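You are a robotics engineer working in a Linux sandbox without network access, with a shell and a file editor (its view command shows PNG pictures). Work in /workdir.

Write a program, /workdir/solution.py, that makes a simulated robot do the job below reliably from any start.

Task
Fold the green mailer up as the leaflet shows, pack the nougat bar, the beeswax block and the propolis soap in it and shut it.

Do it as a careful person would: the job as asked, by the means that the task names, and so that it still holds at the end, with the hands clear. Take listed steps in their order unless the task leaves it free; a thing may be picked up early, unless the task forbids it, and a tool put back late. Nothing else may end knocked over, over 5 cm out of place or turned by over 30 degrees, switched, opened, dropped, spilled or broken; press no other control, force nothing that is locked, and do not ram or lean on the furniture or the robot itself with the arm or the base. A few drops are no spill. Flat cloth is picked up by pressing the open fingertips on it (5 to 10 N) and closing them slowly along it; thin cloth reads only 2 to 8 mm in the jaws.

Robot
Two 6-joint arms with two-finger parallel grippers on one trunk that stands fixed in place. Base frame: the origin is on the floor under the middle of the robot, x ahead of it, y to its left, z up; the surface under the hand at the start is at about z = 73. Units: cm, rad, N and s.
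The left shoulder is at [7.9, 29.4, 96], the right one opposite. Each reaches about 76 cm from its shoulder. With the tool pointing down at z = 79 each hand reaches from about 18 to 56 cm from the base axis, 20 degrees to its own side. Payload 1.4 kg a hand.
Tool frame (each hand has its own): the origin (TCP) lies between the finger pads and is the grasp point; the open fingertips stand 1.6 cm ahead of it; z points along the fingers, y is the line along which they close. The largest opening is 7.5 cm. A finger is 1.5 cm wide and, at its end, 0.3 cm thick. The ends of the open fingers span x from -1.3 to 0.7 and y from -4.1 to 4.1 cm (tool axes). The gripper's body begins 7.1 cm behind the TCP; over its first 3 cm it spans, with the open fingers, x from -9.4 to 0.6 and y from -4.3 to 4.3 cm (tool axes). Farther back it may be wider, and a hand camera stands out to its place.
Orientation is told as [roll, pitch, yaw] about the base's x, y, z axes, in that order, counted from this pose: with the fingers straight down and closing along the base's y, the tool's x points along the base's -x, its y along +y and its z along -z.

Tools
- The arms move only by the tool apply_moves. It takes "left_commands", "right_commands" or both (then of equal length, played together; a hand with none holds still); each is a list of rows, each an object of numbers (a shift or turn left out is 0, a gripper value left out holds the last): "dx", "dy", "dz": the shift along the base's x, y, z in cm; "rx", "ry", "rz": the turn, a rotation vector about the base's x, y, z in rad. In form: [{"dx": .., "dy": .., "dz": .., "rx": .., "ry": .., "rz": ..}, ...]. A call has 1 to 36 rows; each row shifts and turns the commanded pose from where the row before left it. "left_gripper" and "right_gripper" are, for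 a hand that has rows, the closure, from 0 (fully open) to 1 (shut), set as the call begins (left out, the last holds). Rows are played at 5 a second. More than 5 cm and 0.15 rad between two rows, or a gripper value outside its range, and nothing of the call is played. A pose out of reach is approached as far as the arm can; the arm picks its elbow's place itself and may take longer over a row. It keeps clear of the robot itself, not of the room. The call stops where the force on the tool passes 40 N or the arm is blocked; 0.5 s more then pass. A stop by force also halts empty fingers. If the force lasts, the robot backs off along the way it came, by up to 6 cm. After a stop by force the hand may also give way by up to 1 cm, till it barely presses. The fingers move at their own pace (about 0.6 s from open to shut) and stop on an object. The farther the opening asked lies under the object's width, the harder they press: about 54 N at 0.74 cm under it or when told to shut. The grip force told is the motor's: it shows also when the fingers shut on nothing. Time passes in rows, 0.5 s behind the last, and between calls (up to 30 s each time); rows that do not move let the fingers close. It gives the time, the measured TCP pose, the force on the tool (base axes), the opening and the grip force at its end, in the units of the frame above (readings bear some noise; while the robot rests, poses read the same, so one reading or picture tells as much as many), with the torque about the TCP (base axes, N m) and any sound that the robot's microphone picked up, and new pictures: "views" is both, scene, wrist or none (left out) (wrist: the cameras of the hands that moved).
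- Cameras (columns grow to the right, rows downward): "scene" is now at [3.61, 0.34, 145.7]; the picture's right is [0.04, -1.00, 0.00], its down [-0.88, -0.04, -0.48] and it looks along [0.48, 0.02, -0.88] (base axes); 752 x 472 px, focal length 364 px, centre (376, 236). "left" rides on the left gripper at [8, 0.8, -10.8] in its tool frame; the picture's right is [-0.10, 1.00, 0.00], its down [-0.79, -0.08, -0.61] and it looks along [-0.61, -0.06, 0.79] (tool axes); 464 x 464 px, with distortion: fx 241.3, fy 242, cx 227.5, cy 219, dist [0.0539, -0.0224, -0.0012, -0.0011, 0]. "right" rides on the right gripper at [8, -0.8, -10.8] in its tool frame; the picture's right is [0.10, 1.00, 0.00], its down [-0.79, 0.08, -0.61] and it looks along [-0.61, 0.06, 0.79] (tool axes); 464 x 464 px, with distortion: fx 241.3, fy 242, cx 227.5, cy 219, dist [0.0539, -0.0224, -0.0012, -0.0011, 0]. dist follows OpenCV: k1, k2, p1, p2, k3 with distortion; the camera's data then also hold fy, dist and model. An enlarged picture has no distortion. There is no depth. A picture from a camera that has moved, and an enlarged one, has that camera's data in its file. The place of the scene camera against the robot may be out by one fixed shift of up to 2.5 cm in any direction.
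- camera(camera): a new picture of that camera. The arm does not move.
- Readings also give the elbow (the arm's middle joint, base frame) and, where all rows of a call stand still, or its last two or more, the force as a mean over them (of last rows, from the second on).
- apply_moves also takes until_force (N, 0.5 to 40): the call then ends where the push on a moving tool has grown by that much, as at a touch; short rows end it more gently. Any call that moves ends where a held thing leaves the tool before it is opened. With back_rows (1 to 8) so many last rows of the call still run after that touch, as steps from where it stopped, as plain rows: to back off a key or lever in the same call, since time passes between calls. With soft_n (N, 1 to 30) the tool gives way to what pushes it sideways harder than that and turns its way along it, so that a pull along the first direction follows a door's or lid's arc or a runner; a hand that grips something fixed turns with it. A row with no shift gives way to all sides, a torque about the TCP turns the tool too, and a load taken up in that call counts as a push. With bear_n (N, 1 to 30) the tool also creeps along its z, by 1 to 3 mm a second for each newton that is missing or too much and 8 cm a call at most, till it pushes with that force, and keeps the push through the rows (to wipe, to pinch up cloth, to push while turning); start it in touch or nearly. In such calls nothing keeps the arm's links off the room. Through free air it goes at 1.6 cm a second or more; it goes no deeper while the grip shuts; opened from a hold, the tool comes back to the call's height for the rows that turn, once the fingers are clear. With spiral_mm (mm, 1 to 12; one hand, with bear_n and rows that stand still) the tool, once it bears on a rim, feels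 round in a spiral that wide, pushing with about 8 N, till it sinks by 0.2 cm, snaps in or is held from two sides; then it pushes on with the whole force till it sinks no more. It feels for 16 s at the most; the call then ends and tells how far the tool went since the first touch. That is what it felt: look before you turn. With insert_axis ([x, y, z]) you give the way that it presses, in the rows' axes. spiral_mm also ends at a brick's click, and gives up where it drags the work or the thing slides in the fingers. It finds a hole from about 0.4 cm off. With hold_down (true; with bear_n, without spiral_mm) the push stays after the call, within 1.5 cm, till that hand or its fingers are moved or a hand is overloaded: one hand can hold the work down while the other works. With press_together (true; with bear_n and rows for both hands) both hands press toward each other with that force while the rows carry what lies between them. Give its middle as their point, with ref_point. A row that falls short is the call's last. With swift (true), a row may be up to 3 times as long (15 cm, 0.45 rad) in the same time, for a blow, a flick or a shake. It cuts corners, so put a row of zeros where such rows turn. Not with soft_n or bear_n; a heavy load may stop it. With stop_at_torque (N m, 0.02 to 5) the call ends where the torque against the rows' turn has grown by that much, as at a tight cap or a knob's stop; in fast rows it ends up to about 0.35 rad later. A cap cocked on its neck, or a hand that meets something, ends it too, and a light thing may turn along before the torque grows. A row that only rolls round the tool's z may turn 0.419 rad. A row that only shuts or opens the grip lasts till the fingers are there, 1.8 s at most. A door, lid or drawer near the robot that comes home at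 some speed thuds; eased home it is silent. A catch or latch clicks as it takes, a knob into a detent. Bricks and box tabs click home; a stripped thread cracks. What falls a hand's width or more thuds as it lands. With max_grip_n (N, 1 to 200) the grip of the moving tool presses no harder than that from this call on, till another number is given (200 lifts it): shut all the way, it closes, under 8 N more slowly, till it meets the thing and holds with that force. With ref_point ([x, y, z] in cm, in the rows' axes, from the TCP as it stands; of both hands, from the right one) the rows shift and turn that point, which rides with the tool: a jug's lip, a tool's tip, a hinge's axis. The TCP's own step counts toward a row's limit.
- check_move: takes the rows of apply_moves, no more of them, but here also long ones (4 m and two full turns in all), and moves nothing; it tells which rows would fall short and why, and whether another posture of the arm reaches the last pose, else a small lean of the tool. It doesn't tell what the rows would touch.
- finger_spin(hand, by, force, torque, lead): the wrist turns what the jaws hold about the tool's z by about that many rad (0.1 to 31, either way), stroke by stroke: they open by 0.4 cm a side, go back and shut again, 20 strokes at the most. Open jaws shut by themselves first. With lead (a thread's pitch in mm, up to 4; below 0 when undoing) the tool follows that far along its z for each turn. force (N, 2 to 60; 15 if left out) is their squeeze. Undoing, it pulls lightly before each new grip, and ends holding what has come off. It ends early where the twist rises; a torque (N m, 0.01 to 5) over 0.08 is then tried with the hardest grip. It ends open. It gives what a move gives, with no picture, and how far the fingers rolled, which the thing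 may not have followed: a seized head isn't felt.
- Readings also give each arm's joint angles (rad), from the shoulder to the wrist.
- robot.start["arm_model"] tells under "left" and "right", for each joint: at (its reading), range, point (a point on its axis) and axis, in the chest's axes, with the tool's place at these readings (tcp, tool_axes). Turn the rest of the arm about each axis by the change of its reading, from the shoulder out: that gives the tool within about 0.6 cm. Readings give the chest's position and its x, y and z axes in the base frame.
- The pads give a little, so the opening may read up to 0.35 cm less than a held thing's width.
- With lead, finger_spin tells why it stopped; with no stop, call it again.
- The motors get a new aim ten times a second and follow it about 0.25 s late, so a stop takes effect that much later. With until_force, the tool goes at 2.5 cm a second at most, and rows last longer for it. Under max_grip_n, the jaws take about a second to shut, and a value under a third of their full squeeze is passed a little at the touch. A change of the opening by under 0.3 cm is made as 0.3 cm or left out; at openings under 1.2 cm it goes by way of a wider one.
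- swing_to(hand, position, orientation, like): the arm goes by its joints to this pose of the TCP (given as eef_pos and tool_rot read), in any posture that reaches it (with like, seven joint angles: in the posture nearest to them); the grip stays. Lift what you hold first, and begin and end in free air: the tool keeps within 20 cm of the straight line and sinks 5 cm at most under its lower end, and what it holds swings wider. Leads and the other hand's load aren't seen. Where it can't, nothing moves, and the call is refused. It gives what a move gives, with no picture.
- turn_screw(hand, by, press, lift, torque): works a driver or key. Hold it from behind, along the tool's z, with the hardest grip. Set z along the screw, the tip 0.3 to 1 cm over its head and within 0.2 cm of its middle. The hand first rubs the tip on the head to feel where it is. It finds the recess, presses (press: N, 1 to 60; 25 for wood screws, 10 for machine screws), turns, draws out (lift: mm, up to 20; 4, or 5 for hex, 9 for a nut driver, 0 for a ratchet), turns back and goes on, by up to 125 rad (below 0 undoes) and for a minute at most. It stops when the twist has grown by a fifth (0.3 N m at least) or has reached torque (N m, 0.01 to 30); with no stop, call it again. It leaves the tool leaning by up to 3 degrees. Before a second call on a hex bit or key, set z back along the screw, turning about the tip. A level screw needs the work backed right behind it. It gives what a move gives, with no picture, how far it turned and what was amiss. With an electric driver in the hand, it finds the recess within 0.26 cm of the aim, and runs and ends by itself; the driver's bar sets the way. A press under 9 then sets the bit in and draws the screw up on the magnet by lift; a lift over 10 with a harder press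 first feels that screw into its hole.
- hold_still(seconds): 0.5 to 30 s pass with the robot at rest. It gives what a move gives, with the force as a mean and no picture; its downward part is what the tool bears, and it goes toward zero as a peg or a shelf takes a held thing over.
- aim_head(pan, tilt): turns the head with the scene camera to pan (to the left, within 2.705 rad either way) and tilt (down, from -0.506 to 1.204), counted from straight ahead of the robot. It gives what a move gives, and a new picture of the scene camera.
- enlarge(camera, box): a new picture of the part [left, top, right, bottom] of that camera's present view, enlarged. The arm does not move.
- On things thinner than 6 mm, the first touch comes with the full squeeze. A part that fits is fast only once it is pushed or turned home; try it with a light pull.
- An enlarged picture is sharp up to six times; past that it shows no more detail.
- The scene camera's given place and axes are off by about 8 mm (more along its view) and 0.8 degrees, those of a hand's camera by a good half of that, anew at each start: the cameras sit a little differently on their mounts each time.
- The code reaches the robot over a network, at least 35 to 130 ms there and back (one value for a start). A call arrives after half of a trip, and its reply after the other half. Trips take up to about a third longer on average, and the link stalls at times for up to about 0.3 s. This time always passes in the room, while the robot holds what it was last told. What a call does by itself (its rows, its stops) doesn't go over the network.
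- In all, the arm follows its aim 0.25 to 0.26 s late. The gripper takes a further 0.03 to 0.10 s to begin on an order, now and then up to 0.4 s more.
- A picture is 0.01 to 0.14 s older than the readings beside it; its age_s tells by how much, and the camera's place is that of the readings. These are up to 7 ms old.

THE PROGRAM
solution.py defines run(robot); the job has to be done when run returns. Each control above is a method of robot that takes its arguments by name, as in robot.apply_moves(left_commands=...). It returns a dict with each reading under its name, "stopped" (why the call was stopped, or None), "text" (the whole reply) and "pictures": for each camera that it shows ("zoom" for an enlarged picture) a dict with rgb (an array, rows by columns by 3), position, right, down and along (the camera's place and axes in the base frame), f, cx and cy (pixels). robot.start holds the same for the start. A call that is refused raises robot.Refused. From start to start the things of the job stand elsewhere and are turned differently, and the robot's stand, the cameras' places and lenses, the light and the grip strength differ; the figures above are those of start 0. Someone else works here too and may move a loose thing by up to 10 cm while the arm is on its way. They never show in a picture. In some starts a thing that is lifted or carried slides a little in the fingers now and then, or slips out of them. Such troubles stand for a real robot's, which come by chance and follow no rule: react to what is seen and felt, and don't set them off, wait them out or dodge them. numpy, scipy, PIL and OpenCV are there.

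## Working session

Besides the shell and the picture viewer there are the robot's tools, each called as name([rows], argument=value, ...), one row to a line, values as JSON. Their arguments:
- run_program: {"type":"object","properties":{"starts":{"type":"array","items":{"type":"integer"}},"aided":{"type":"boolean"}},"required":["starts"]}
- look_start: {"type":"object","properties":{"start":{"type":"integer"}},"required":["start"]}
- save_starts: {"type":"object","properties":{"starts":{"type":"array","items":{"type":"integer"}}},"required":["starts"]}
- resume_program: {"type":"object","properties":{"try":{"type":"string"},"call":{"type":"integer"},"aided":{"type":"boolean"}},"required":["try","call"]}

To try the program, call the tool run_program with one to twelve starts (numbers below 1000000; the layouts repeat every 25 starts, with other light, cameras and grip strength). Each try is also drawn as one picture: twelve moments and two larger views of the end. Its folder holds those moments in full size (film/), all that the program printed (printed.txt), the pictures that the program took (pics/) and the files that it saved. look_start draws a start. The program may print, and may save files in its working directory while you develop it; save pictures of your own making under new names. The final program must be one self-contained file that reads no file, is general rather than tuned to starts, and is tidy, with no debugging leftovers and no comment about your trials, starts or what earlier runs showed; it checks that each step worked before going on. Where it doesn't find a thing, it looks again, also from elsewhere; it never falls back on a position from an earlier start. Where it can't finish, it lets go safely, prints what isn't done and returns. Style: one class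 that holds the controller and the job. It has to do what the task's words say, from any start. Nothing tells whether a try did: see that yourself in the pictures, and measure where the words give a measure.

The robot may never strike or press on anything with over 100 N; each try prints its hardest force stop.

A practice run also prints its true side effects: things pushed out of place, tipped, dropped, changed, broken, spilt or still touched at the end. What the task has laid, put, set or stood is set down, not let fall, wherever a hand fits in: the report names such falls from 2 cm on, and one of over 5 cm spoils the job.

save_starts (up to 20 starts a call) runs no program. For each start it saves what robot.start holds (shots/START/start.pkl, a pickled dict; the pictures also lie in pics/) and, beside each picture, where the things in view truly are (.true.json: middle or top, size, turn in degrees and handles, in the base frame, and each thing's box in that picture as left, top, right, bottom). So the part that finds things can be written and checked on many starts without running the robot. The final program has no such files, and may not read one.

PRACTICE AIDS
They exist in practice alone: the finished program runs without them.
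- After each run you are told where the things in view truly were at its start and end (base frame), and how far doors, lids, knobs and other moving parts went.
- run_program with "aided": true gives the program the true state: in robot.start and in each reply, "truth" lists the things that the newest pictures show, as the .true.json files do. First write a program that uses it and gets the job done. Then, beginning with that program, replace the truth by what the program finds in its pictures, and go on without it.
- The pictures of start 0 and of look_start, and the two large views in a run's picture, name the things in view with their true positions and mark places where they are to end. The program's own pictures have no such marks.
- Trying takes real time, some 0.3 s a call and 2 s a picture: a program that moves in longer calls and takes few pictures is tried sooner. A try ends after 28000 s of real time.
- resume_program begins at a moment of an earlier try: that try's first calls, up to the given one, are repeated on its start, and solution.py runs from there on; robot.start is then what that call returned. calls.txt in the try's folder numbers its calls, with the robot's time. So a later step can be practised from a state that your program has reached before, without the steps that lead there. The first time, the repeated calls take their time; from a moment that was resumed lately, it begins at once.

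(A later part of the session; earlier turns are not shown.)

```bash
cd /workdir; cat src/f_shut.py; cat src/x_dev.py
```

```text
    # ---------------------------------------------------------------- packing

    def in_box(self, name):
        """The good's place (u, v, turn) on the box's floor, or None."""
        good = self.find_good(self.mailer_view(), name, self.frame.origin[:2] - [5, 8], (10, 16), 0.5)
        if good is None:
            return None
        u, v, _ = self.frame.axes.T @ ([good.x, good.y, TABLE] - self.frame.origin)
        return (u, v, wrap(good.yaw - self.box["yaw"], 180)) if abs(u) < 7 and abs(v) < 4 else None

    def nudge_back(self, side):
        """Spread the jaws in front of the bar, which slides it to the back wall."""
        self.go(side, (0.5, -2, 3.2, 15, 0, 0), jaws=1)
        self.go(side, (0, -2, 0.9, 15, 0, 0))
        self.go(side, (0, -0.7, 0.9, 15, 0, 0), jaws=4.4, rows=4)
        self.set_jaws(side, 3)

    def pack(self, name):
        self.centre_box()
        self.locate_good(name)
        grasp = self.approach(name, for_packing=True)
        if grasp is None:
            self.park(name)
            grasp = self.approach(name, for_packing=True)
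        if grasp is None:
            raise Failure(f"the {name} cannot be taken well")
        side, good, is_bar = grasp.side, self.goods[name], not self.packed
        taken = [np.sign(u) for u, _, _ in list(self.packed.values())[1:]]
        u, v = (0, 1) if is_bar else (3.4 * side * (-taken[0] if taken else side), -1)

        def over(u, v, z):
            x, y, _ = self.point(side * u, v, 0)
            return np.array([x, y, side * wrap(self.box["yaw"] + 90)]), z

        start, (beside, _) = np.array([good.x, good.y, grasp.turn]), over(19, v - 1, 0)
        way = [(start + (beside - start) * share, 3) for share in (0.25, 0.5, 0.75, 1)]
        way += [over(15, v - 1, 6.8), over(u, v, 6.8), over(u, v, 2)]
        self.take(name, grasp)
        self.carry_good(name, grasp, [self.grasp_pose(grasp, *spot) for spot in way])
        self.carry_good(name, grasp, self.grasp_pose(grasp, *over(u, v, 0.85)), step=0.6)
        self.release(0.5)
        self.withdraw(side, 2.4)
        if is_bar:
            self.nudge_back(side)
        self.go(side, (u + 1, -1, 8, 15, 0, 0), (18, -3, 12, 25, 0, -20))
        self.ready(side)
        self.look()
        place = self.in_box(name)
        if place is not None:
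            self.packed[name] = place

    def pack_goods(self):
        for name in GOODS:
            self.repeat(lambda: self.pack(name), lambda: name in self.packed, self.look, tries=4)
            self.todo.remove(f"pack the {name}")

    # ---------------------------------------------------------------- the lid

    def lid_frame(self, lid, flap=None):
        """A frame on the lid's hinge with z along the lid, or the like on the flap's hinge."""
        origin, axes = self.point(0, HALF_DEPTH, WALL_HEIGHT), self.frame.axes @ rotation([lid * RAD, 0, 0])
        if flap is None:
            return Frame(origin, axes)
        return Frame(origin + LID_LENGTH * axes[:, 2], axes @ rotation([flap * RAD, 0, 0]))

    def on_wing(self, side, lid, wing, out, reach, height, back=0):
        """The pose of jaws round a wing, `reach` from its crease and `height` up the lid."""
        frame = self.lid_frame(lid)
        pose = self.at(side, WING_HINGE + reach + back * sin(out), 0, height + back * cos(out), out, 0, 0, frame=frame)
        return swung(pose, self.point(side * WING_HINGE, 0, 0, frame), frame.axes[:, 2], -side * wing)

    def fold_lid_parts(self):
        """Fold both wings and the flap far in, each while the other hand holds the lid by a wing."""
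        def holding(side, lid, wing, back=0):
            return self.on_wing(side, lid, wing, 70, 1.5, 5.2, back)

        def folding(side, lid, wing, off=0):
            return self.on_wing(side, lid, wing, 38, 2 + off, 5)

        def on_flap(lid, flap, back=0, u=3.5):
            return self.at(LEFT, u + back * sin(50), 0, 1.8 + back * cos(50), 50, 0, 0, frame=self.lid_frame(lid, flap))

        def overfold(side):
            self.move({side: [folding(side, -8, wing) for wing in (0, 30, 60, 90, 120, 143)]})
            self.move({side: [folding(side, -8, wing) for wing in (120, 95, 68)]})

        self.centre_box()
        lid, left, right = self.box["lid"], self.box["left wing"], self.box["right wing"]
        self.swing({LEFT: self.on_wing(LEFT, lid, left, 52, 1.5, 5.2, 8), RIGHT: folding(RIGHT, lid, right, 8)},
                   jaws=4, grip=FULL_GRIP)
        self.move({LEFT: holding(LEFT, lid, left), RIGHT: folding(RIGHT, lid, right)})
        self.move({LEFT: holding(LEFT, lid, left), RIGHT: folding(RIGHT, lid, right)}, jaws=0, rows=4)
        self.move({LEFT: holding(LEFT, -8, 0), RIGHT: folding(RIGHT, -8, 0)})
        overfold(RIGHT)
        self.set_jaws(RIGHT, 2)
        self.move({RIGHT: holding(RIGHT, -8, 68)})
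        self.set_jaws(RIGHT, 0)
        self.move({RIGHT: holding(RIGHT, -8, 55)})
        self.set_jaws(LEFT, 2)
        self.move({LEFT: folding(LEFT, -8, 0)})
        self.set_jaws(LEFT, 0)
        overfold(LEFT)
        self.set_jaws(LEFT, 2.5)
        self.move({LEFT: [folding(LEFT, -8, 68, 5), folding(LEFT, -8, 30, 7), on_flap(-8, 0, u=14), on_flap(-8, 0, u=9)]})
        self.move({LEFT: on_flap(-8, 0)}, jaws=4)
        self.set_jaws(LEFT, 0, rows=4)
        for stages in (((-15, 20, 55), (-25, 50, 55), (-32, 80, 55), (-35, 103, 55)),
                       ((-25, 80, 55), (-10, 55, 60), (0, 52, 68))):
            self.move({RIGHT: [holding(RIGHT, lid, wing) for lid, _, wing in stages],
                       LEFT: [on_flap(lid, flap) for lid, flap, _ in stages]})
        self.move({RIGHT: holding(RIGHT, 0, 68), LEFT: on_flap(0, 52)}, jaws=2.5, rows=3)
        self.move({RIGHT: holding(RIGHT, 0, 68, 6), LEFT: on_flap(0, 52, 7)})
        self.move({side: self.at(side, 17, -2, 12, 25, -10) for side in SIDES}, jaws=0)
        self.box.update({"lid": -12, "flap": 50, "left wing": 68, "right wing": 68})
        self.look_at_open_lid()

    def look_at_open_lid(self):
        self.look({"lid": (-40, 30), "flap": (0, 90), "left wing": (0, 100), "right wing": (0, 100)})

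    def crease_lid(self):
        def creased():
            return min(self.box["left wing"], self.box["right wing"]) > 50 and self.box["flap"] > 35

        self.repeat(self.fold_lid_parts, creased, self.look_at_open_lid)

    def look_from_side(self, **expected):
        """From above, a lid looks alike at two angles; the left hand's camera sees it from the side."""
        self.box.update(expected)
        self.swing({LEFT: self.at(LEFT, 19, -4, 10, 50)}, jaws=0, grip=FULL_GRIP)
        seen, _ = self.track(self.hand_view(LEFT)[0], self.box, {"lid": (-30, 93), "flap": (40, 115)})
        self.ready(LEFT)
        self.look(lid=seen["lid"], flap=seen["flap"])

    @staticmethod
    def lid_profile(lid, flap):
        """In the (v, z) plane: the flap's hinge, and the directions along and out of the lid and the flap."""
        along, outward = (np.array([(-sin(a), cos(a)) for a in (lid, lid + flap)]),
                          np.array([(cos(a), sin(a)) for a in (lid, lid + flap)]))
        return np.array([HALF_DEPTH, WALL_HEIGHT]) + LID_LENGTH * along[0], along, outward

    def paddle(self, side, lid, reach, u, off=0.0):
        """The pose of open jaws with the lower finger against a wing and the upper one on the flap."""
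        hinge, along, outward = self.lid_profile(lid, 55)
        v, z = hinge + reach * along[1] + (0.4 + off) * outward[1]
        pose = self.at(side, u - 5.6 * cos(50), v, z, 50, 0, -90, 2.8)
        return swung(pose, self.point(0, v, z), self.frame.axes[:, 0], 0.65 * lid)

    def lower_lid(self):
        """Both hands squeeze the wings in and bring the lid down till the wings are inside the walls."""
        def both(*stages, **options):
            self.move({side: [self.paddle(side, *stage) for stage in stages] for side in SIDES}, **options)

        def reach(lid):
            return np.interp(lid, (0, 30, 58), (3, 2.1, 1.7))

        start = self.box["lid"]
        self.swing({side: self.paddle(side, start, reach(start), 16, 1.2) for side in SIDES}, jaws=5.6, grip=FULL_GRIP)
        both((start, reach(start), 10.5, 1.2))
        self.check_place(1.5)
        both((start, reach(start), 8, 1), (start, reach(start), 6.6, 0.5), step=0.7)
        both(*((lid, reach(lid), 6.6) for lid in (-3, 6, 18, 30, 44) if lid > start), (58, 1.7, 7.2), step=0.7)
        self.move({RIGHT: [self.paddle(RIGHT, 58, 1.4, 8, 1), self.paddle(RIGHT, 58, 1.4, 14, 2),
                           self.at(RIGHT, 12, -2, 14, 35, -5, -50)]}, step=1.5)
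        self.box.update({"flap": 68, "left wing": 90, "right wing": 90})
        self.check_place(2, {"lid": (-20, 58)}, lid=49)
        if self.box["lid"] < 30:
            raise Failure("the lid did not come down")

    def wedge(self, lid, flap, reach, gap, opening, effort=0.0, down=0.0, bias=(0, 0), lift=0.0):
        """Poses for the right jaws astride the flap's crease and for the left hand as a backstop.

        The front finger is on the flap, `reach` from its crease; the back one is `gap` off the lid.
        """
        hinge, along, outward = self.lid_profile(lid, flap)
        front = hinge + reach * along[1] + 0.1 * outward[1]
        rise = (hinge - front) @ outward[0] + 0.3 + gap
        span = rise * outward[0] - np.sqrt(opening ** 2 - rise ** 2) * along[0]
        force = -effort * RAD * min(flap - 50, 0.47 * flap + 5) / reach * outward[1] - down * outward[0] + bias
        return {RIGHT: self.at(RIGHT, 1.5, front[0], front[1] + lift, 22, -np.arctan2(span[1], span[0]) / RAD, 0,
                               opening / 2, (0, *force)),
                LEFT: self.at(LEFT, -0.5, 5.25, 4, 55, 5, push=(0, -0.85 * max(force[0], 0), 0))}

    def tuck_flap(self):
        """Bend the flap in behind the front wall while the lid goes down."""
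        self.move({RIGHT: [self.at(RIGHT, 10, -3, 14, 28, -10, -10), self.wedge(51, 66, 2.9, 1, 6.2, lift=3.5)[RIGHT]]},
                  jaws=6.2)
        poses = self.wedge(51, 68, 2.9, 1, 6.2, 17, 1)
        self.move({RIGHT: poses[RIGHT]}, step=1)
        self.move({LEFT: [self.paddle(LEFT, 58, 1.7, 8, 1), self.paddle(LEFT, 58, 1.7, 14, 2), self.at(LEFT, 13, 7, 8, 55)]})
        self.go(LEFT, (9, 7.5, 5, 55, 5), (-0.5, 6.5, 4, 55, 5), jaws=0)
        self.move(poses, step=1)
        bias = np.zeros(2)
        for stage in ((54, 85, 2.9, 0.2, 5.2, 17, 1), (55, 102, 2.9, 0, 4.4, 17, 2), (56, 113, 2.9, -0.2, 3.7, 17, 3.5),
                      (61, 113, 2.9, -0.5, 3.7, 17, 4.5), (67, 111, 2.7, -0.6, 3.7, 15, 4.5),
                      (73, 106, 2.2, -0.6, 3.7, 10, 4.5), (79, 97, 1.7, -0.6, 3.7, 3, 4)):
            poses = self.wedge(*stage, bias)
            self.move(poses, jaws={RIGHT: stage[4]}, rows=4)
            bias = bias - 2 * (self.frame.axes.T @ (self.true_pose(RIGHT).place - poses[RIGHT].place))[1:]
        self.move({RIGHT: self.at(RIGHT, 1.5, -6, 7, 22, -18, 0, 3), LEFT: self.at(LEFT, -0.5, 6.5, 4, 55, 5)},
                  jaws={RIGHT: 6}, step=1)
        self.move({RIGHT: self.at(RIGHT, 2, -6.5, 11, 22, -18, 0, 3), LEFT: self.at(LEFT, 14, 7, 8, 55)})
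        self.move({RIGHT: self.at(RIGHT, 15, -2, 14, 45, -10, -30), LEFT: self.at(LEFT, 20, 2, 12, 40)})
        self.look_from_side(lid=76, flap=98)

    def press_lid(self):
        slant = 20, -10, -30
        self.swing({RIGHT: self.at(RIGHT, 2, -3, 12, *slant)}, jaws=0, grip=FULL_GRIP)
        self.go(RIGHT, (0, -3, 8.5, *slant))
        self.go(RIGHT, (0, -3.2, 5.3, *slant), (0, -3.2, 4.6, *slant), step=0.7)
        self.go(RIGHT, (0, -3, 8, *slant), (15, -2, 12, 45, -10))
        self.ready(RIGHT)
        self.look_from_side(lid=90, flap=90)

    def shut_lid(self):
        def close():
            if self.box["lid"] < 20:
                self.look_at_open_lid()
                self.crease_lid()
                self.centre_box()
            if self.box["lid"] < 60:
                self.lower_lid()
                self.tuck_flap()
            if self.box["lid"] >= 60:
                self.press_lid()

        self.repeat(close, lambda: self.box["lid"] > 83, self.look_from_side, tries=5)
        self.todo.remove("shut the mailer")

    # ---------------------------------------------------------------- the job

    def check_place(self, limit, ranges=None, **expected):
        """Look again, and fail if the mailer is no longer where the hands expect it."""
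        before = self.box_place()
        self.look(ranges, **expected)
        shift = wrap(self.box_place() - before)
        if np.hypot(*shift[:2]) + abs(shift[2]) / 6 > limit:
            raise Failure("the mailer has moved")

    def withdraw(self, side, distance):
        """Draw the hand back along its fingers."""
        pose = self.aim[side]
        self.move({side: Pose(pose.place - distance * pose.axes[:, 2], pose.axes)})

    def let_go(self):
        """Set down what is held, open the jaws and take both hands up and aside."""
        if self.held:
            self.attempt(self.put_back)
            self.held = None
        for side in sorted(SIDES, key=lambda side: -self.tip(side)[2]):
            self.aim[side] = self.true_pose(side)
            self.attempt(lambda: self.set_jaws(side, min(FULL_OPENING, self.read(side, "width") + 2.5)))
            self.attempt(lambda: self.withdraw(side, np.clip(11 - self.tip(side)[2], 0.1, 9)))
            self.attempt(lambda: self.ready(side))

    def attempt(self, step):
        try:
            step()
        except (Failure, self.robot.Refused) as trouble:
            print(f"going on: {trouble}")

    def repeat(self, step, done, look_again, tries=3):
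        """Do a step until its check holds; after trouble, let go and look again."""
        for _ in range(tries):
            if done():
                return
            try:
                step()
            except Failure as trouble:
                print(f"trying again: {trouble}")
                self.let_go()
                look_again()
        if not done():
            raise Failure("a step did not work after several tries")

    def survey(self):
        self.stand_aside()
        self.reading = self.robot.aim_head(pan=0, tilt=1.07)
        self.find_mailer()
        self.note_backdrop()
        self.table_edge = np.vstack(self.outlines(self.box))[:, 0].min()
        self.home = np.clip(self.table_edge + 7.5, 40, 41.5)
        self.calibrate(STATIONS[:6])

    def recalibrate(self):
        self.calibrate(STATIONS[6:])

    def stages(self):
        return [self.survey, self.clear_table, self.lay_sideways, self.recalibrate, self.fold_ends,
                self.face_front, self.fold_ears_and_sides, self.lock_sides, self.pack_goods, self.crease_lid,
                self.shut_lid]

    def work(self):
        try:
            for stage in self.stages():
                stage()
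        except (Failure, self.robot.Refused) as trouble:
            print(f"stopped: {trouble}; not done: {', '.join(self.todo)}")
            self.let_go()


import sys,pickle,base64,zlib,time,traceback
def P_(*a):
    with open('log.txt','a') as f: print(' '.join(map(str,a)).replace(', ',','),file=f)
def r_(a,n=1): return np.round(np.asarray(a,float),n).tolist()
TN={'front':'front wall','back':'back wall','lid':'lid','flap':'tuck flap'}; AB={'front':'F','back':'B','lid':'L','flap':'T'}
for h_ in ('left','right'):
    for a_,b_,c_ in (('front ear','front ear','fe'),('back ear','back ear','be'),('outer','outer wall','o'),('top','wall top','t'),('inner','inner wall','i'),('wing','lid wing','w')):
        TN[f'{h_} {a_}']=f'{h_} {b_}'; AB[f'{h_} {a_}']=h_[0].upper()+c_
class Rec:
    def __init__(s,rb,n): s.rb=rb; s.n=n; s.tr={}; s.fresh=set(); s.Refused=rb.Refused; s.start=rb.start; s.note(rb.start); s.t=0
    def note(s,r):
        if r.get('truth'):
            s.fresh={t['name'].replace('green mailer ','') for t in r['truth']}
            for t in r['truth']: s.tr[t['name'].replace('green mailer ','')]=t
        s.t=r.get('t',getattr(s,'t',0))
    def __getattr__(s,n):
        def f(**k):
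            s.n+=1; r=getattr(s.rb,n)(**k); s.note(r)
            for h in ('left','right'):
                if k.get(h+'_gripper',1)<.95 and r[h+'_width']<7.5*(1-k[h+'_gripper'])-.45: P_('  WIDTH',s.n,who(),h,round(7.5*(1-k[h+'_gripper']),2),r[h+'_width'],r[h+'_grasp_force'],len(k[h+'_commands']),[(a,b) for a,b in r.items() if a not in s.start and a not in ('pictures','truth','text','stopped')])
            if r.get('heard'): P_('  heard',r['heard'],who())
            if n=='apply_moves' and (r['stopped'] or 'short by' in r['text']): P_('  STOP',s.n,who(),r['stopped'],[v for k,v in r.items() if 'short by' in str(v)+k and k!='text'])
            return r
        return f
def who():
    f=sys._getframe(1)
    while f and (f.f_code.co_name in ('f','move','go','swing','set_jaws','play','look','check_place','<lambda>','ready','find_good','best_place','both','jaws_at','overfold','carry_good','look_at_walls','look_for_blank','look_at_ends','look_at_open_lid','attempt','release','reach_exactly') ): f=f.f_back
    return f'{f.f_code.co_name}:{f.f_lineno}'
class Dev(MailerJob):
    def truth(s,ranges=()):
        tr=s.robot.tr; m=tr.get('green mailer')
        if not m: return ' '.join(f"{AB[k]}={s.box[k]:.0f}" for k in ranges)
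        o=f"d{r_([s.box['x']-m['centre'][0],s.box['y']-m['centre'][1],wrap(s.box['yaw']-m['yaw'])])}"+(f" t{m['tilt']}" if m['tilt'] else '')
        for k,n in TN.items():
            if n in s.robot.fresh:
                v=tr[n]['now']
                if k in ranges: o+=f" {AB[k]}={s.box[k]:.0f}/{v:.0f}"
                elif abs(v-s.box[k])>7: o+=f" {AB[k]}({s.box[k]:.0f}/{v:.0f})"
            elif k in ranges: o+=f" {AB[k]}={s.box[k]:.0f}"
        return o
    def track(s,view,box,ranges):
        t=time.process_time(); b,f=super().track(view,box,ranges); s.fit=f; s.cpu=time.process_time()-t
        if SAVE: np.savez_compressed(f'view{s.robot.n}.npz',green=view.green.astype(np.float16),meta=np.array([dict(place=view.place,axes=view.axes,lens=view.lens,box=box,ranges=ranges,res=b,tr=s.robot.tr,fresh=s.robot.fresh)]))
        return b,f
    def look(s,ranges=None,**e):
        super().look(ranges,**e); P_(f' L{s.robot.n}',who(),r_(s.box_place()),f'{s.fit:.2f}',s.truth(ranges or ()))
    def look_from_side(s,**e):
        super().look_from_side(**e); P_('  side',s.truth(('lid','flap')))
    def find_good(s,view,name,*a,**k):
        g=super().find_good(view,name,*a,**k); t=s.robot.tr.get(name)
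        P_(f' G{s.robot.n}',who(),name[:3],g and r_(g[:3]),'EDGE' if g and g.size[1]<2 else '',t and (f"d{r_([g.x-t['centre'][0],g.y-t['centre'][1],wrap(g.yaw-t['yaw'],180)])}" if g else t['centre']),t and t['tilt'] or '')
        return g
    def move(s,paths,*a,**k):
        super().move(paths,*a,**k); w=who()
        for side in paths:
            q=s.joints(side); lim=np.array(s.arms[side]['range'])[JOINTS]; m=np.minimum(q-lim[:,0],lim[:,1]-q)/RAD
            if m.min()<1: P_('  limit',w,HAND[side],m.argmin(),r_(m.min()))
        if w.split(':')[0] in TRACE:
            if TRUTH:
                s.robot.camera(camera='scene'); fr=set(s.robot.fresh)
                for c in ('right','left'):
                    if any(TN[k] not in fr for k in TRUTH): s.robot.camera(camera=c); fr|=s.robot.fresh
                s.robot.fresh=fr
            P_(f'  {s.robot.n}',w,*(f"{HAND[d][0]}{r_(s.tip(d))} e{r_(s.frame.axes.T@(s.true_pose(d).place-s.aim[d].place)*[d,1,1])} F{np.round(s.frame.axes.T@s.read(d,'contact_force')*[d,1,1]).astype(int).tolist()} w{s.read(d,'width'):.1f}" for d in paths),
               *((f"{AB[k]}={s.robot.tr[TN[k]]['now']:.0f}" for k in TRUTH if TN[k] in s.robot.fresh)))
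    def ready(s,*sides,**k):
        super().ready(*sides,**k)
        for d in sides:
            p=s.read_pose(d); e=[np.linalg.norm(p.place-s.sent[d].place),np.linalg.norm(rotation_vector(p.axes@s.sent[d].axes.T))/RAD]
            if e[0]>.8 or e[1]>2: P_('  DESYNC',s.robot.n,who(),HAND[d],r_(e,2))
    def walls(s,tag):
        if not s.robot.tr: return
        fr=set()
        for c in ('scene','right','left'):
            if not {'front wall','back wall'}<=fr: s.robot.camera(camera=c); fr|=s.robot.fresh
        P_('  WALLS',s.robot.n,tag,*(f"{AB[k]}={s.robot.tr[TN[k]]['now']:.1f}" for k in ('front','back','right top') if TN[k] in fr),'t',s.robot.tr['green mailer']['tilt'])
    def ease_back(s,*a):
        s.walls('floor'); super().ease_back(*a); s.walls('eased')
    def roll_side(s,side):
        super().roll_side(side); s.walls('rolled')
    def solve_errors(s):
        t=time.process_time(); super().solve_errors(); P_(' cal',len(s.sightings[-1][1]),f'{time.process_time()-t:.1f}s',*(r_(s.arm_error[d][:6]/RAD) for d in SIDES),'touch',[r_((lambda p,a,_:(p+s.arm_error[d][6:9]+a@[.15,0,FINGERTIP])[2]-TABLE)(*s.forward(d,q+s.arm_error[d][:6])),2) for d,q in s.touches])
    def let_go(s):
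        P_(' LET GO',s.robot.n,repr(sys.exc_info()[1]))
        if HALT: s.robot.enlarge(camera='scene',box=[230,150,520,340]); P_(s.truth()); raise SystemExit_()
        super().let_go()
    def stages(s):
        def wrapped(f):
            def g():
                P_(f'== {f.__name__} call {s.robot.n} t {s.robot.t}')
                st={k:v for k,v in s.__dict__.items() if k not in ('robot','overview','panels','panel_map') and not k.startswith('edge_')}
                st['reading']={k:v for k,v in s.reading.items() if k not in ('pictures','truth')}
                if s.overview: st['overview']=s.overview._replace(colour=None,green=np.zeros(s.overview.green.shape,np.uint8))
                open(f'state_{f.__name__}_{s.robot.n}.txt','w').write(base64.b64encode(zlib.compress(pickle.dumps((s.robot.n,plain(st))))).decode())
                if f.__name__==STOP: raise SystemExit_()
                f()
            return g
        L=super().stages(); names=[f.__name__ for f in L]
        return [wrapped(f) for f in L[names.index(FROM) if FROM else 0:]]
class SystemExit_(Exception): pass
def plain(o):
    if hasattr(o,'_fields'): return ('@',type(o).__name__,[plain(x) for x in o])
    if isinstance(o,dict): return {k:plain(v) for k,v in o.items()}
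    if isinstance(o,(list,tuple)): return type(o)(plain(x) for x in o)
    return o
def rich(o):
    if isinstance(o,tuple) and len(o)==3 and isinstance(o[0],str) and o[0]=='@': return globals()[o[1]](*map(rich,o[2]))
    if isinstance(o,dict): return {k:rich(v) for k,v in o.items()}
    if isinstance(o,(list,tuple)): return type(o)(rich(x) for x in o)
    return o
def run(robot):
    if STATE:
        n,st=pickle.loads(zlib.decompress(base64.b64decode(STATE))); st=rich(st); rec=Rec(robot,n)
        rec.start={**st['reading'],**st['arms0']}; j=Dev(rec); j.__dict__.update(st); j.opening={d:j.read(d,'width') for d in SIDES}
    else: j=Dev(Rec(robot,0)); j.arms0={k:robot.start[k] for k in ('arm_model','chest position')}
    try: j.work()
    except SystemExit_: pass
    except Exception: P_(traceback.format_exc()[-900:])
    P_('END',j.robot.n,j.robot.t,len(j.todo))
    if j.robot.tr: j.robot.camera(camera='scene'); P_(' '.join(f"{AB[k]}={j.robot.tr[n]['now']:.0f}" for k,n in TN.items() if n in j.robot.fresh))
```

```bash
cd /workdir; grep -n "" runs/115_start112/log.txt | sed -n '/== lock_sides/,$p' | cut -c1-190 | head -70
```

```text
48:== lock_sides call 248 t 357.0
49: L253 take_front_wall:1252 [40.7,-0.6,-89.9] 0.96 d[-0.8,-0.0,-0.9]
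50:  WALLS 259 floor F=74.4 B=93.2 Rt=1.3 t 0
51:  WALLS 262 eased F=74.7 B=90.1 Rt=1.3 t 0
52:  WALLS 270 floor F=74.1 B=93.2 Rt=1.3 t 0
53:  WALLS 273 eased F=74.6 B=90.7 Rt=1.3 t 0
54: L277 square_walls:1380 [40.7,-0.6,-90.2] 0.96 d[-0.8,-0.2,-0.2] F=73/72 B=84/91 L(-11/-20) Rbe(64/98)
55:  WALLS 289 floor F=75.9 B=64.5 Rt=1.3 t 0
56:  WALLS 292 eased F=74.4 B=64.5 Rt=1.3 t 0
57: L298 square_walls:1390 [40.8,-0.4,-89.1] 0.96 d[-0.8,-0.1,-1.1] F=76/75 B=63/64 Lo(39/13)
58: LET GO 298 Failure('the walls do not stand upright')
59: L305 repeat:1725 [40.5,0.0,-86.0] 0.98 d[-0.8,-0.1,-1.0] F=71 B=63 Lfe=72/71 Lbe=63/62 Lo=14/14 Rfe=76/76 Rbe=64/64 Ro=36/36
60: L310 take_front_wall:1252 [40.4,-0.2,-85.8] 0.97 d[-0.7,-0.0,-0.8]
61:  WALLS 316 floor F=74.0 B=91.6 Rt=1.2 t 0
62:  WALLS 319 eased F=73.8 B=87.8 Rt=1.2 t 0
63: L323 square_walls:1380 [40.4,-0.3,-86.2] 0.99 d[-0.8,-0.2,-0.2] F=73/72 B=84/88 Rbe(64/98)
64:  WALLS 335 floor F=79.7 B=64.5 Rt=1.2 t 0
65:  WALLS 338 eased F=78.8 B=64.5 Rt=1.2 t 0
66: L344 square_walls:1390 [40.5,0.1,-82.8] 0.99 d[-0.8,-0.0,-0.8] F=80/79 B=62/64
67: LET GO 344 Failure('the walls do not stand upright')
68: L351 repeat:1725 [40.2,0.4,-80.2] 0.98 d[-0.8,-0.1,-1.2] F=71 B=62 Lfe=68/71 Lbe=62/61 Lo=14/14 Rfe=75/76 Rbe=64/64 Ro=34/34
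69: L361 carry:1234 [40.1,-0.0,-89.8] 0.98 d[-0.7,-0.0,-0.8]
70: L366 take_front_wall:1252 [40.0,0.1,-90.4] 0.98 d[-0.8,0.0,-1.4] t1
71: L373 raise_side:1296 [40.1,-0.1,-91.0] 0.97 d[-0.7,-0.2,-1.0] t1 Lo=39/39
72: L377 fold:1321 [40.1,0.0,-90.8] 0.98 d[-0.7,-0.1,-0.8] F=73 B=58 Lfe=71/71 Lbe=65/65 Lo=39/38 Rfe=75/76 Rbe=64/64 Ro=34/34
73: L382 take_front_wall:1252 [40.4,0.0,-90.9] 0.97 d[-0.7,-0.1,-0.9] t1
74:  WALLS 388 floor F=73.9 B=93.2 Rt=1.1 t 0
75:  WALLS 391 eased F=73.1 B=89.8 Rt=1.1 t 1
76:  WALLS 399 floor F=73.2 B=93.2 Rt=1.1 t 1
77:  WALLS 402 eased F=73.1 B=90.5 Rt=1.1 t 1
78: L406 square_walls:1380 [40.4,0.1,-90.7] 0.96 d[-0.8,-0.2,-0.7] F=73/72 B=84/90 L(-11/-19) Rbe(64/98)
79:  WALLS 418 floor F=77.4 B=64.3 Rt=1.1 t 0
80:  WALLS 421 eased F=76.6 B=64.3 Rt=1.1 t 0
81: L427 square_walls:1390 [40.6,0.3,-88.7] 0.96 d[-0.8,-0.1,-0.7] F=77/77 B=63/64 Lo(39/13)
82: LET GO 427 Failure('the walls do not stand upright')
83: L434 repeat:1725 [40.3,0.9,-86.5] 0.98 d[-0.8,-0.0,-0.5] F=71/71 B=63 Lfe=71/71 Lbe=62/61 Lo=14/14 Rfe=75/76 Rbe=64/64 Ro=33/33
84: L439 take_front_wall:1252 [40.4,0.7,-86.3] 0.98 d[-0.7,-0.1,-0.3]
85:  WALLS 445 floor F=74.0 B=92.5 Rt=1.1 t 0
86:  WALLS 448 eased F=73.6 B=88.5 Rt=1.1 t 1
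87: L452 square_walls:1380 [40.4,0.8,-86.3] 0.99 d[-0.7,-0.1,-0.3] F=73/72 B=84/88 Rbe(64/98)
88:  WALLS 464 floor F=76.9 B=63.3 Rt=1.1 t 0
89:  WALLS 467 eased F=76.3 B=63.3 Rt=1.1 t 0
90: L473 square_walls:1390 [40.7,1.3,-82.7] 0.98 d[-0.7,-0.1,-0.7] F=77/76 B=62/63
91: LET GO 473 Failure('the walls do not stand upright')
92: L480 repeat:1725 [40.5,1.5,-79.8] 0.98 d[-0.7,-0.0,-0.8] F=66 B=61 Lfe=75/71 Lbe=61/60 Lo=15/14 Rfe=78/76 Rbe=64/64 Ro=33/33
93: L490 carry:1234 [40.0,-0.1,-89.9] 0.98 d[-0.7,-0.1,-0.9]
94: L495 take_front_wall:1252 [40.1,-0.2,-89.5] 0.98 d[-0.7,-0.1,0.5] t1
95:  WALLS 501 floor F=74.3 B=91.3 Rt=1.0 t 0
96:  WALLS 504 eased F=73.9 B=87.0 Rt=1.0 t 0
97: L508 square_walls:1380 [39.9,-0.1,-91.1] 0.99 d[-0.8,-0.1,-0.1] F=73/72 B=83/87 Rbe(64/97)
98:  WALLS 520 floor F=78.3 B=63.8 Rt=1.0 t 0
99:  WALLS 523 eased F=77.1 B=63.8 Rt=1.0 t 0
100: L529 square_walls:1390 [40.2,0.4,-87.4] 0.99 d[-0.8,-0.1,-0.4] F=78/77 B=62/64
101: LET GO 529 Failure('the walls do not stand upright')
102: L536 repeat:1725 [40.0,0.5,-84.6] 0.98 d[-0.8,-0.1,-0.6] F=71 B=62 Lfe=72/71 Lbe=60/60 Lo=14/14 Rfe=76/76 Rbe=64/64 Ro=31/31
103: LET GO 536 Failure('a step did not work after several tries')
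104:END 542 745.3 5
105:Lfe=71 Lbe=60 Lo=14 Lt=1 Li=1 Lw=0 Rfe=76 Rbe=64 Ro=31 Rt=1 Ri=1
```

```bash
cd /workdir; grep -n "" runs/115_start103/log.txt | sed -n '/== crease_lid/,$p' | cut -c1-190 | head -50; echo; cut -c1-190 runs/115_start101/log.txt | head -30
```

```text
73:== crease_lid call 401 t 577.0
74:  STOP 402 fold_lid_parts:1543 None ['row 12 (row 12: joint 4 at its end (1 is at the shoulder); short by 0.3 cm and 0.017 rad)']
75:  limit fold_lid_parts:1543 right 3 0.3
76: L427 fold_lid_parts:1569 [41.0,0.1,-87.4] 0.86 d[-0.7,0.3,0.6] L=-10 T=56/50 Lt(90/82) Lw=68/67 Rt(90/78) Ri(90/101) Rw=70/69
77:== shut_lid call 427 t 632.2
78: L428 close:1671 [41.0,0.1,-87.4] 0.86 d[-0.7,0.3,0.6] L=-10 T=54/50 Lt(90/82) Lw=68/67 Rt(90/78) Ri(90/101) Rw=70/69
79: L431 lower_lid:1613 [41.0,0.1,-87.3] 0.85 d[-0.7,0.3,0.7] Lt(90/82) Rt(90/78) Ri(90/101)
80: L435 lower_lid:1619 [41.0,-0.0,-87.6] 0.79 d[-0.7,0.2,0.4] L=-5/1 T(68/50) Lt(90/82) Lw(90/71) Rt(90/78) Rw(90/70)
81: LET GO 435 Failure('the lid did not come down')
82: L445 look_from_side:1586 [41.1,0.1,-87.5] 0.79 d[-0.6,0.3,0.5] Lt(90/82) Lw(90/71) Rt(90/78) Ri(90/101) Rw(90/70)
83:  side d[-0.6,0.3,0.5] L=4 T=50/50 Lt(90/82) Lw(90/71) Rt(90/78) Ri(90/101) Rw(90/70)
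84: L446 close:1671 [41.0,0.1,-87.5] 0.83 d[-0.7,0.3,0.5] L=2 T=49/50 Lt(90/82) Lw=71/71 Rt(90/78) Ri(90/101) Rw=71/70
85: L449 lower_lid:1613 [41.0,0.1,-87.4] 0.83 d[-0.7,0.3,0.6] Lt(90/82) Rt(90/78) Ri(90/101)
86: L453 lower_lid:1619 [41.0,-0.0,-87.6] 0.79 d[-0.7,0.1,0.4] L=-4/2 T(68/50) Lt(90/82) Lw(90/71) Rt(90/78) Rw(90/70)
87: LET GO 453 Failure('the lid did not come down')
88: L463 look_from_side:1586 [41.1,0.1,-87.5] 0.79 d[-0.6,0.2,0.5] Lt(90/82) Lw(90/71) Rt(90/78) Ri(90/101) Rw(90/70)
89:  side d[-0.6,0.2,0.5] L=4 T=50/50 Lt(90/82) Lw(90/71) Rt(90/78) Ri(90/101) Rw(90/70)
90: L464 close:1671 [41.1,0.1,-87.4] 0.83 d[-0.6,0.2,0.6] L=3 T=49/50 Lt(90/82) Lw=71/71 Rt(90/78) Ri(90/101) Rw=71/70
91: L467 lower_lid:1613 [41.0,0.1,-87.5] 0.83 d[-0.7,0.2,0.5] Lt(90/82) Rt(90/78) Ri(90/101)
92: L471 lower_lid:1619 [41.1,-0.0,-87.6] 0.79 d[-0.6,0.1,0.4] L=-10/2 T(68/50) Lt(90/82) Lw(90/71) Rt(90/78) Rw(90/70)
93: LET GO 471 Failure('the lid did not come down')
94: L481 look_from_side:1586 [41.2,0.1,-87.4] 0.78 d[-0.5,0.2,0.6] Lt(90/82) Lw(90/71) Rt(90/78) Ri(90/101) Rw(90/70)
95:  side d[-0.5,0.2,0.6] L=5 T=50/50 Lt(90/82) Lw(90/71) Rt(90/78) Ri(90/101) Rw(90/70)
96: L482 close:1671 [41.1,0.1,-87.4] 0.84 d[-0.6,0.2,0.6] L=3 T=49/50 Lt(90/82) Lw=71/71 Rt(90/78) Ri(90/101) Rw=71/70
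97: L485 lower_lid:1613 [41.1,0.1,-87.4] 0.83 d[-0.6,0.2,0.6] Lt(90/82) Rt(90/78) Ri(90/101)
98: L489 lower_lid:1619 [41.1,0.1,-87.7] 0.80 d[-0.6,0.2,0.3] L=-3/3 T(68/50) Lt(90/82) Lw(90/71) Rt(90/78) Rw(90/70)
99: LET GO 489 Failure('the lid did not come down')
100: L499 look_from_side:1586 [41.2,0.2,-87.6] 0.78 d[-0.5,0.3,0.4] Lt(90/82) Lw(90/71) Rt(90/78) Ri(90/101) Rw(90/70)
101:  side d[-0.5,0.3,0.4] L=6 T=51/50 Lt(90/82) Lw(90/71) Rt(90/78) Ri(90/101) Rw(90/70)
102: L500 close:1671 [41.1,0.2,-87.5] 0.83 d[-0.6,0.3,0.5] L=4 T=49/50 Lt(90/82) Lw=71/71 Rt(90/78) Ri(90/101) Rw=71/70
103: L503 lower_lid:1613 [41.1,0.2,-87.5] 0.83 d[-0.6,0.3,0.5] Lt(90/82) Rt(90/78) Ri(90/101)
104: L507 lower_lid:1619 [41.1,0.1,-87.4] 0.79 d[-0.7,0.2,0.6] L=-3/3 T(68/50) Lt(90/82) Lw(90/71) Rt(90/78) Rw(90/70)
105: LET GO 507 Failure('the lid did not come down')
106: L517 look_from_side:1586 [41.2,0.2,-87.3] 0.78 d[-0.6,0.3,0.7] Lt(90/82) Lw(90/71) Rt(90/78) Ri(90/101) Rw(90/70)
107:  side d[-0.6,0.3,0.7] L=6 T=51/50 Lt(90/82) Lw(90/71) Rt(90/78) Ri(90/101) Rw(90/70)
108: LET GO 517 Failure('a step did not work after several tries')
109:END 523 773.6 1
110:T=50 Lfe=89 Lo=90 Lt=82 Li=97 Lw=71 Rfe=89 Ro=90 Rt=78 Ri=101 Rw=70

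== survey call 0 t 0
 L4 calibrate:823 [38.8,5.7,142.8] 0.99 d[0.3,0.5,-0.2]
 L25 calibrate:835 [38.8,5.7,142.8] 0.99 d[0.3,0.5,-0.2]
 cal 13 0.6s [-0.3,-0.5,0.8,1.3,-0.1,-0.8] [-0.5,-0.4,0.8,2.3,0.9,1.3] touch []
== clear_table call 25 t 25.7
 G26 locate_good:850 nou None  [26.6,34.5,73.8] 
 G28 locate_good:853 nou None  [26.6,34.5,73.8] 
 G30 locate_good:858 nou None  [26.6,34.5,73.8] 
 G33 locate_good:858 nou None  [26.6,34.5,73.8] 
 G36 locate_good:858 nou None  [26.6,34.5,73.8] 
 G39 locate_good:858 nou None  [26.6,34.5,73.8] 
 LET GO 40 Failure('the nougat bar is not to be seen')
END 46 60.6 5
F=0 L=-0 T=-0 Lfe=-0 Lbe=0 Lw=0 Rfe=-0 Rbe=0 Ro=-0 Rt=-0 Ri=0
```

```bash
cd /workdir; cat src/d_goods.py; ls runs/115_start101/pics | head -40
```

```text
    # ---------------------------------------------------------- taking a good

    def locate_good(self, name):
        """Find a good from the head, or else with the hand cameras."""
        corner, extent = (14, -58), (58, 116)
        good = self.find_good(self.scene_view(), name, corner, extent)
        if good is None:
            self.stand_aside()
            good = self.find_good(self.scene_view(), name, corner, extent)
        for x, u in ((30, 22), (46, 30)):
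            for side in SIDES:
                if good is None:
                    self.swing({side: self.at(side, u, 0, 14, 10, 0, -10, frame=table_frame(x, 0, -90))})
                    good = self.find_good(self.hand_view(side)[0], name, corner, extent)
                    self.ready(side)
        if good is None:
            raise Failure(f"the {name} is not to be seen")
        self.goods[name] = good
        return good

    def grasp_pose(self, grasp, place, z=0.55, back=0.0):
        """The hand at a good's place (x, y, turn), drawn back along its fingers."""
        x, y, turn = place
        pose = self.at(grasp.side, -0.2, 0, z, grasp.pitch, grasp.roll, 0,
                       frame=table_frame(x, y, grasp.side * turn - 90))
        return pose._replace(place=pose.place + back * pose.axes[:, 2] / pose.axes[2, 2])

    def grasps(self, good, for_packing):
        """The ways in which a hand can take the good, the best first."""
        ways = []
        for side, quarter, pitch, roll in product(SIDES, range(4), (15, 25, 5, 35, 45, -10, -20), (0, -10, 10)):
            width = good.size[0] if quarter % 2 else good.size[1]
            if width > 6 or for_packing and (quarter % 2 or roll or not 5 <= pitch <= 25):
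                continue
            turn = wrap(side * (good.yaw + 90 * quarter + 90) + 90) - 90
            cost = (abs(pitch - 15) / 10 + abs(roll) / 2 + 4 * (quarter % 2) + abs(turn + 70) / 90
                    + max(0, side * good.y) / 2)
            ways.append((cost, Grasp(side, turn, pitch, roll, width)))
        for _, grasp in sorted(ways):
            poses = (self.grasp_pose(grasp, (good.x, good.y, grasp.turn), back=back) for back in (0, 5))
            if grasp.side * good.y < 14 and self.room(grasp.side, poses) > 5:
                yield grasp

    def choose_grasp(self, good, for_packing):
        """The best grasp that the arm can get to, if possible with room to spare toward the robot."""
        grasps = list(islice(self.grasps(good, for_packing), 8))
        for spare, grasp in product((1.5, 0), grasps):
            side, place = grasp.side, (good.x - spare, good.y, grasp.turn)
            path = self.swing_path(side, self.grasp_pose(grasp, place, back=8))
            if self.reachable({side: path + [self.grasp_pose(grasp, place, back=back) for back in (4, 0)]}):
                return grasp
        return None

    def approach(self, name, for_packing):
        """Bring an open hand over the good and make sure with its camera where the good lies."""
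        def lies_as_before(seen):
            return (np.hypot(seen.x - good.x, seen.y - good.y) < 2 and abs(wrap(seen.yaw - good.yaw, 180)) < 10
                    and seen.size == good.size)

        hidden = False
        for _ in range(4):
            good = self.goods[name]
            grasp = self.choose_grasp(good, for_packing)
            if grasp is None:
                return None
            side, place = grasp.side, (good.x, good.y, grasp.turn)
            path = self.swing_path(side, self.grasp_pose(grasp, place, back=8))
            self.move({side: path + [self.grasp_pose(grasp, place, back=4)]}, jaws=min(FULL_OPENING, grasp.width + 2.6),
                      grip=FULL_GRIP, step=4)
            seen = self.find_good(self.hand_view(side)[0], name, (good.x - 14, good.y - 14), (28, 28))
            if seen is None and hidden:
                return grasp
            if seen is not None:
                self.goods[name] = seen
                if lies_as_before(seen):
                    return grasp._replace(turn=grasp.turn + side * wrap(seen.yaw - good.yaw, 180))
            self.move({side: self.grasp_pose(grasp, place, back=9)})
            self.ready(side)
            hidden = seen is None and lies_as_before(self.locate_good(name))
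        raise Failure(f"the {name} is not where it was seen")

    def take(self, name, grasp):
        """Close the hand gently on the good and lift it a little."""
        side, good = grasp.side, self.goods[name]
        place = good.x, good.y, grasp.turn
        self.move({side: [self.grasp_pose(grasp, place, back=back) for back in (3.3, 0)]}, step=1, until_force=16)
        self.set_jaws(side, 0, GENTLE_GRIP, rows=7)
        if abs(self.read(side, "width") - grasp.width) > 0.6:
            raise Failure(f"the {name} is not squarely in the jaws")
        self.held = grasp, place
        self.move({side: self.grasp_pose(grasp, place, back=2.5)}, step=1.5, carrying=True)

    def release(self, play):
        grasp, _ = self.held
        self.held = None
        self.set_jaws(grasp.side, min(FULL_OPENING, grasp.width + play))

    def put_back(self):
        """Return a good that is still in the hand to where it was taken."""
        grasp, place = self.held
        side, pose = grasp.side, self.true_pose(grasp.side)
        if self.read(side, "width") > grasp.width - 0.7:
            u, _, z = self.tip(side)
            height = 6.8 if u < 16 else 3
            self.move({side: pose._replace(place=pose.place + UP * (height - z))})
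            self.swing({side: self.grasp_pose(grasp, place, height)})
            self.move({side: self.grasp_pose(grasp, place, 0.65)}, step=1)
        self.release(2)

    def carry_good(self, name, grasp, path, step=3.0):
        self.move({grasp.side: path}, step=step, carrying=True)
        if self.read(grasp.side, "width") < grasp.width - 0.7:
            raise Failure(f"the {name} has slipped from the fingers")

    # ---------------------------------------------------- clearing the table

    def swept_points(self):
        """Where the blank lies now and will pass on its way to the work place."""
        start = self.box_place()
        places = [start + (self.sideways_place() - start) * [min(1, 2 * share), min(1, 2 * share), share]
                  for share in np.linspace(0, 1, 7)]
        return np.vstack([self.edges({**self.box, **dict(zip(PLACE, place))}, self.chest)[0][::3, :2]
                          for place in places])

    def out_of_the_way(self, x, y, size):
        return abs(y) > 34 and np.linalg.norm(self.swept_points() - [x, y], axis=1).min() > size[0] / 2 + 2.5

    def parking_path(self, name, grasp):
        """The way for a held good to free wood beside the work place."""
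        good, side = self.goods[name], grasp.side
        start = np.array([good.x, good.y, grasp.turn])
        others = [other for key, other in self.goods.items() if key != name]
        spots = sorted(product(range(31, 50, 3), range(37, 50, 3)), key=lambda spot: abs(spot[0] - 40) + spot[1])
        for x, u in spots:
            y = -side * u
            crowded = any(np.hypot(x - other.x, y - other.y) < (good.size[0] + other.size[0]) / 2 + 3.5
                          for other in others)
            if crowded or x < self.home - 3 and x < self.table_edge + 5 or not self.out_of_the_way(x, y, good.size):
                continue
            for turn in (-75, -110, -40, -150):
                places = [start + ([x, y, turn] - start) * share for share in np.linspace(0, 1, 6)[1:]]
                path = [self.grasp_pose(grasp, place, back=2.5) for place in places]
                path.append(self.grasp_pose(grasp, places[-1], 0.65))
                if self.room(side, path) > 4 and self.reachable({side: path}):
                    return path, good._replace(x=x, y=y, yaw=good.yaw + side * (turn - grasp.turn))
        raise Failure(f"there is no free place for the {name}")

    def park(self, name):
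        """Lay the good beside the work place, where a hand can take it well."""
        grasp = self.approach(name, for_packing=False)
        if grasp is None:
            raise Failure(f"the {name} is out of reach")
        side = grasp.side
        path, parked = self.parking_path(name, grasp)
        self.take(name, grasp)
        self.carry_good(name, grasp, path[:-1])
        self.carry_good(name, grasp, path[-1:], step=0.8)
        self.goods[name] = parked
        self.release(2)
        self.withdraw(side, 8)
        self.ready(side)

    def clear_table(self):
        for name in GOODS:
            self.locate_good(name)

        def well_placed(name):
            good = self.goods[name]
            return self.out_of_the_way(good.x, good.y, good.size) and any(self.grasps(good, for_packing=True))

        for name in sorted(GOODS, key=lambda name: -abs(self.goods[name].y)):
            self.repeat(lambda: self.park(name), lambda: well_placed(name), lambda: self.locate_good(name), tries=5)
000_left.json
000_left.png
000_right.json
000_right.png
000_scene.json
000_scene.png
002_scene.json
002_scene.png
003_scene.json
003_scene.png
004_zoom.json
004_zoom.png
005_zoom.json
005_zoom.png
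007_right.json
007_right.png
008_left.json
008_left.png
011_right.json
011_right.png
012_left.json
012_left.png
014_right.json
014_right.png
015_left.json
015_left.png
018_right.json
018_right.png
019_left.json
019_left.png
022_right.json
022_right.png
023_left.json
023_left.png
025_right.json
025_right.png
026_left.json
026_left.png
029_zoom.json
029_zoom.png
```

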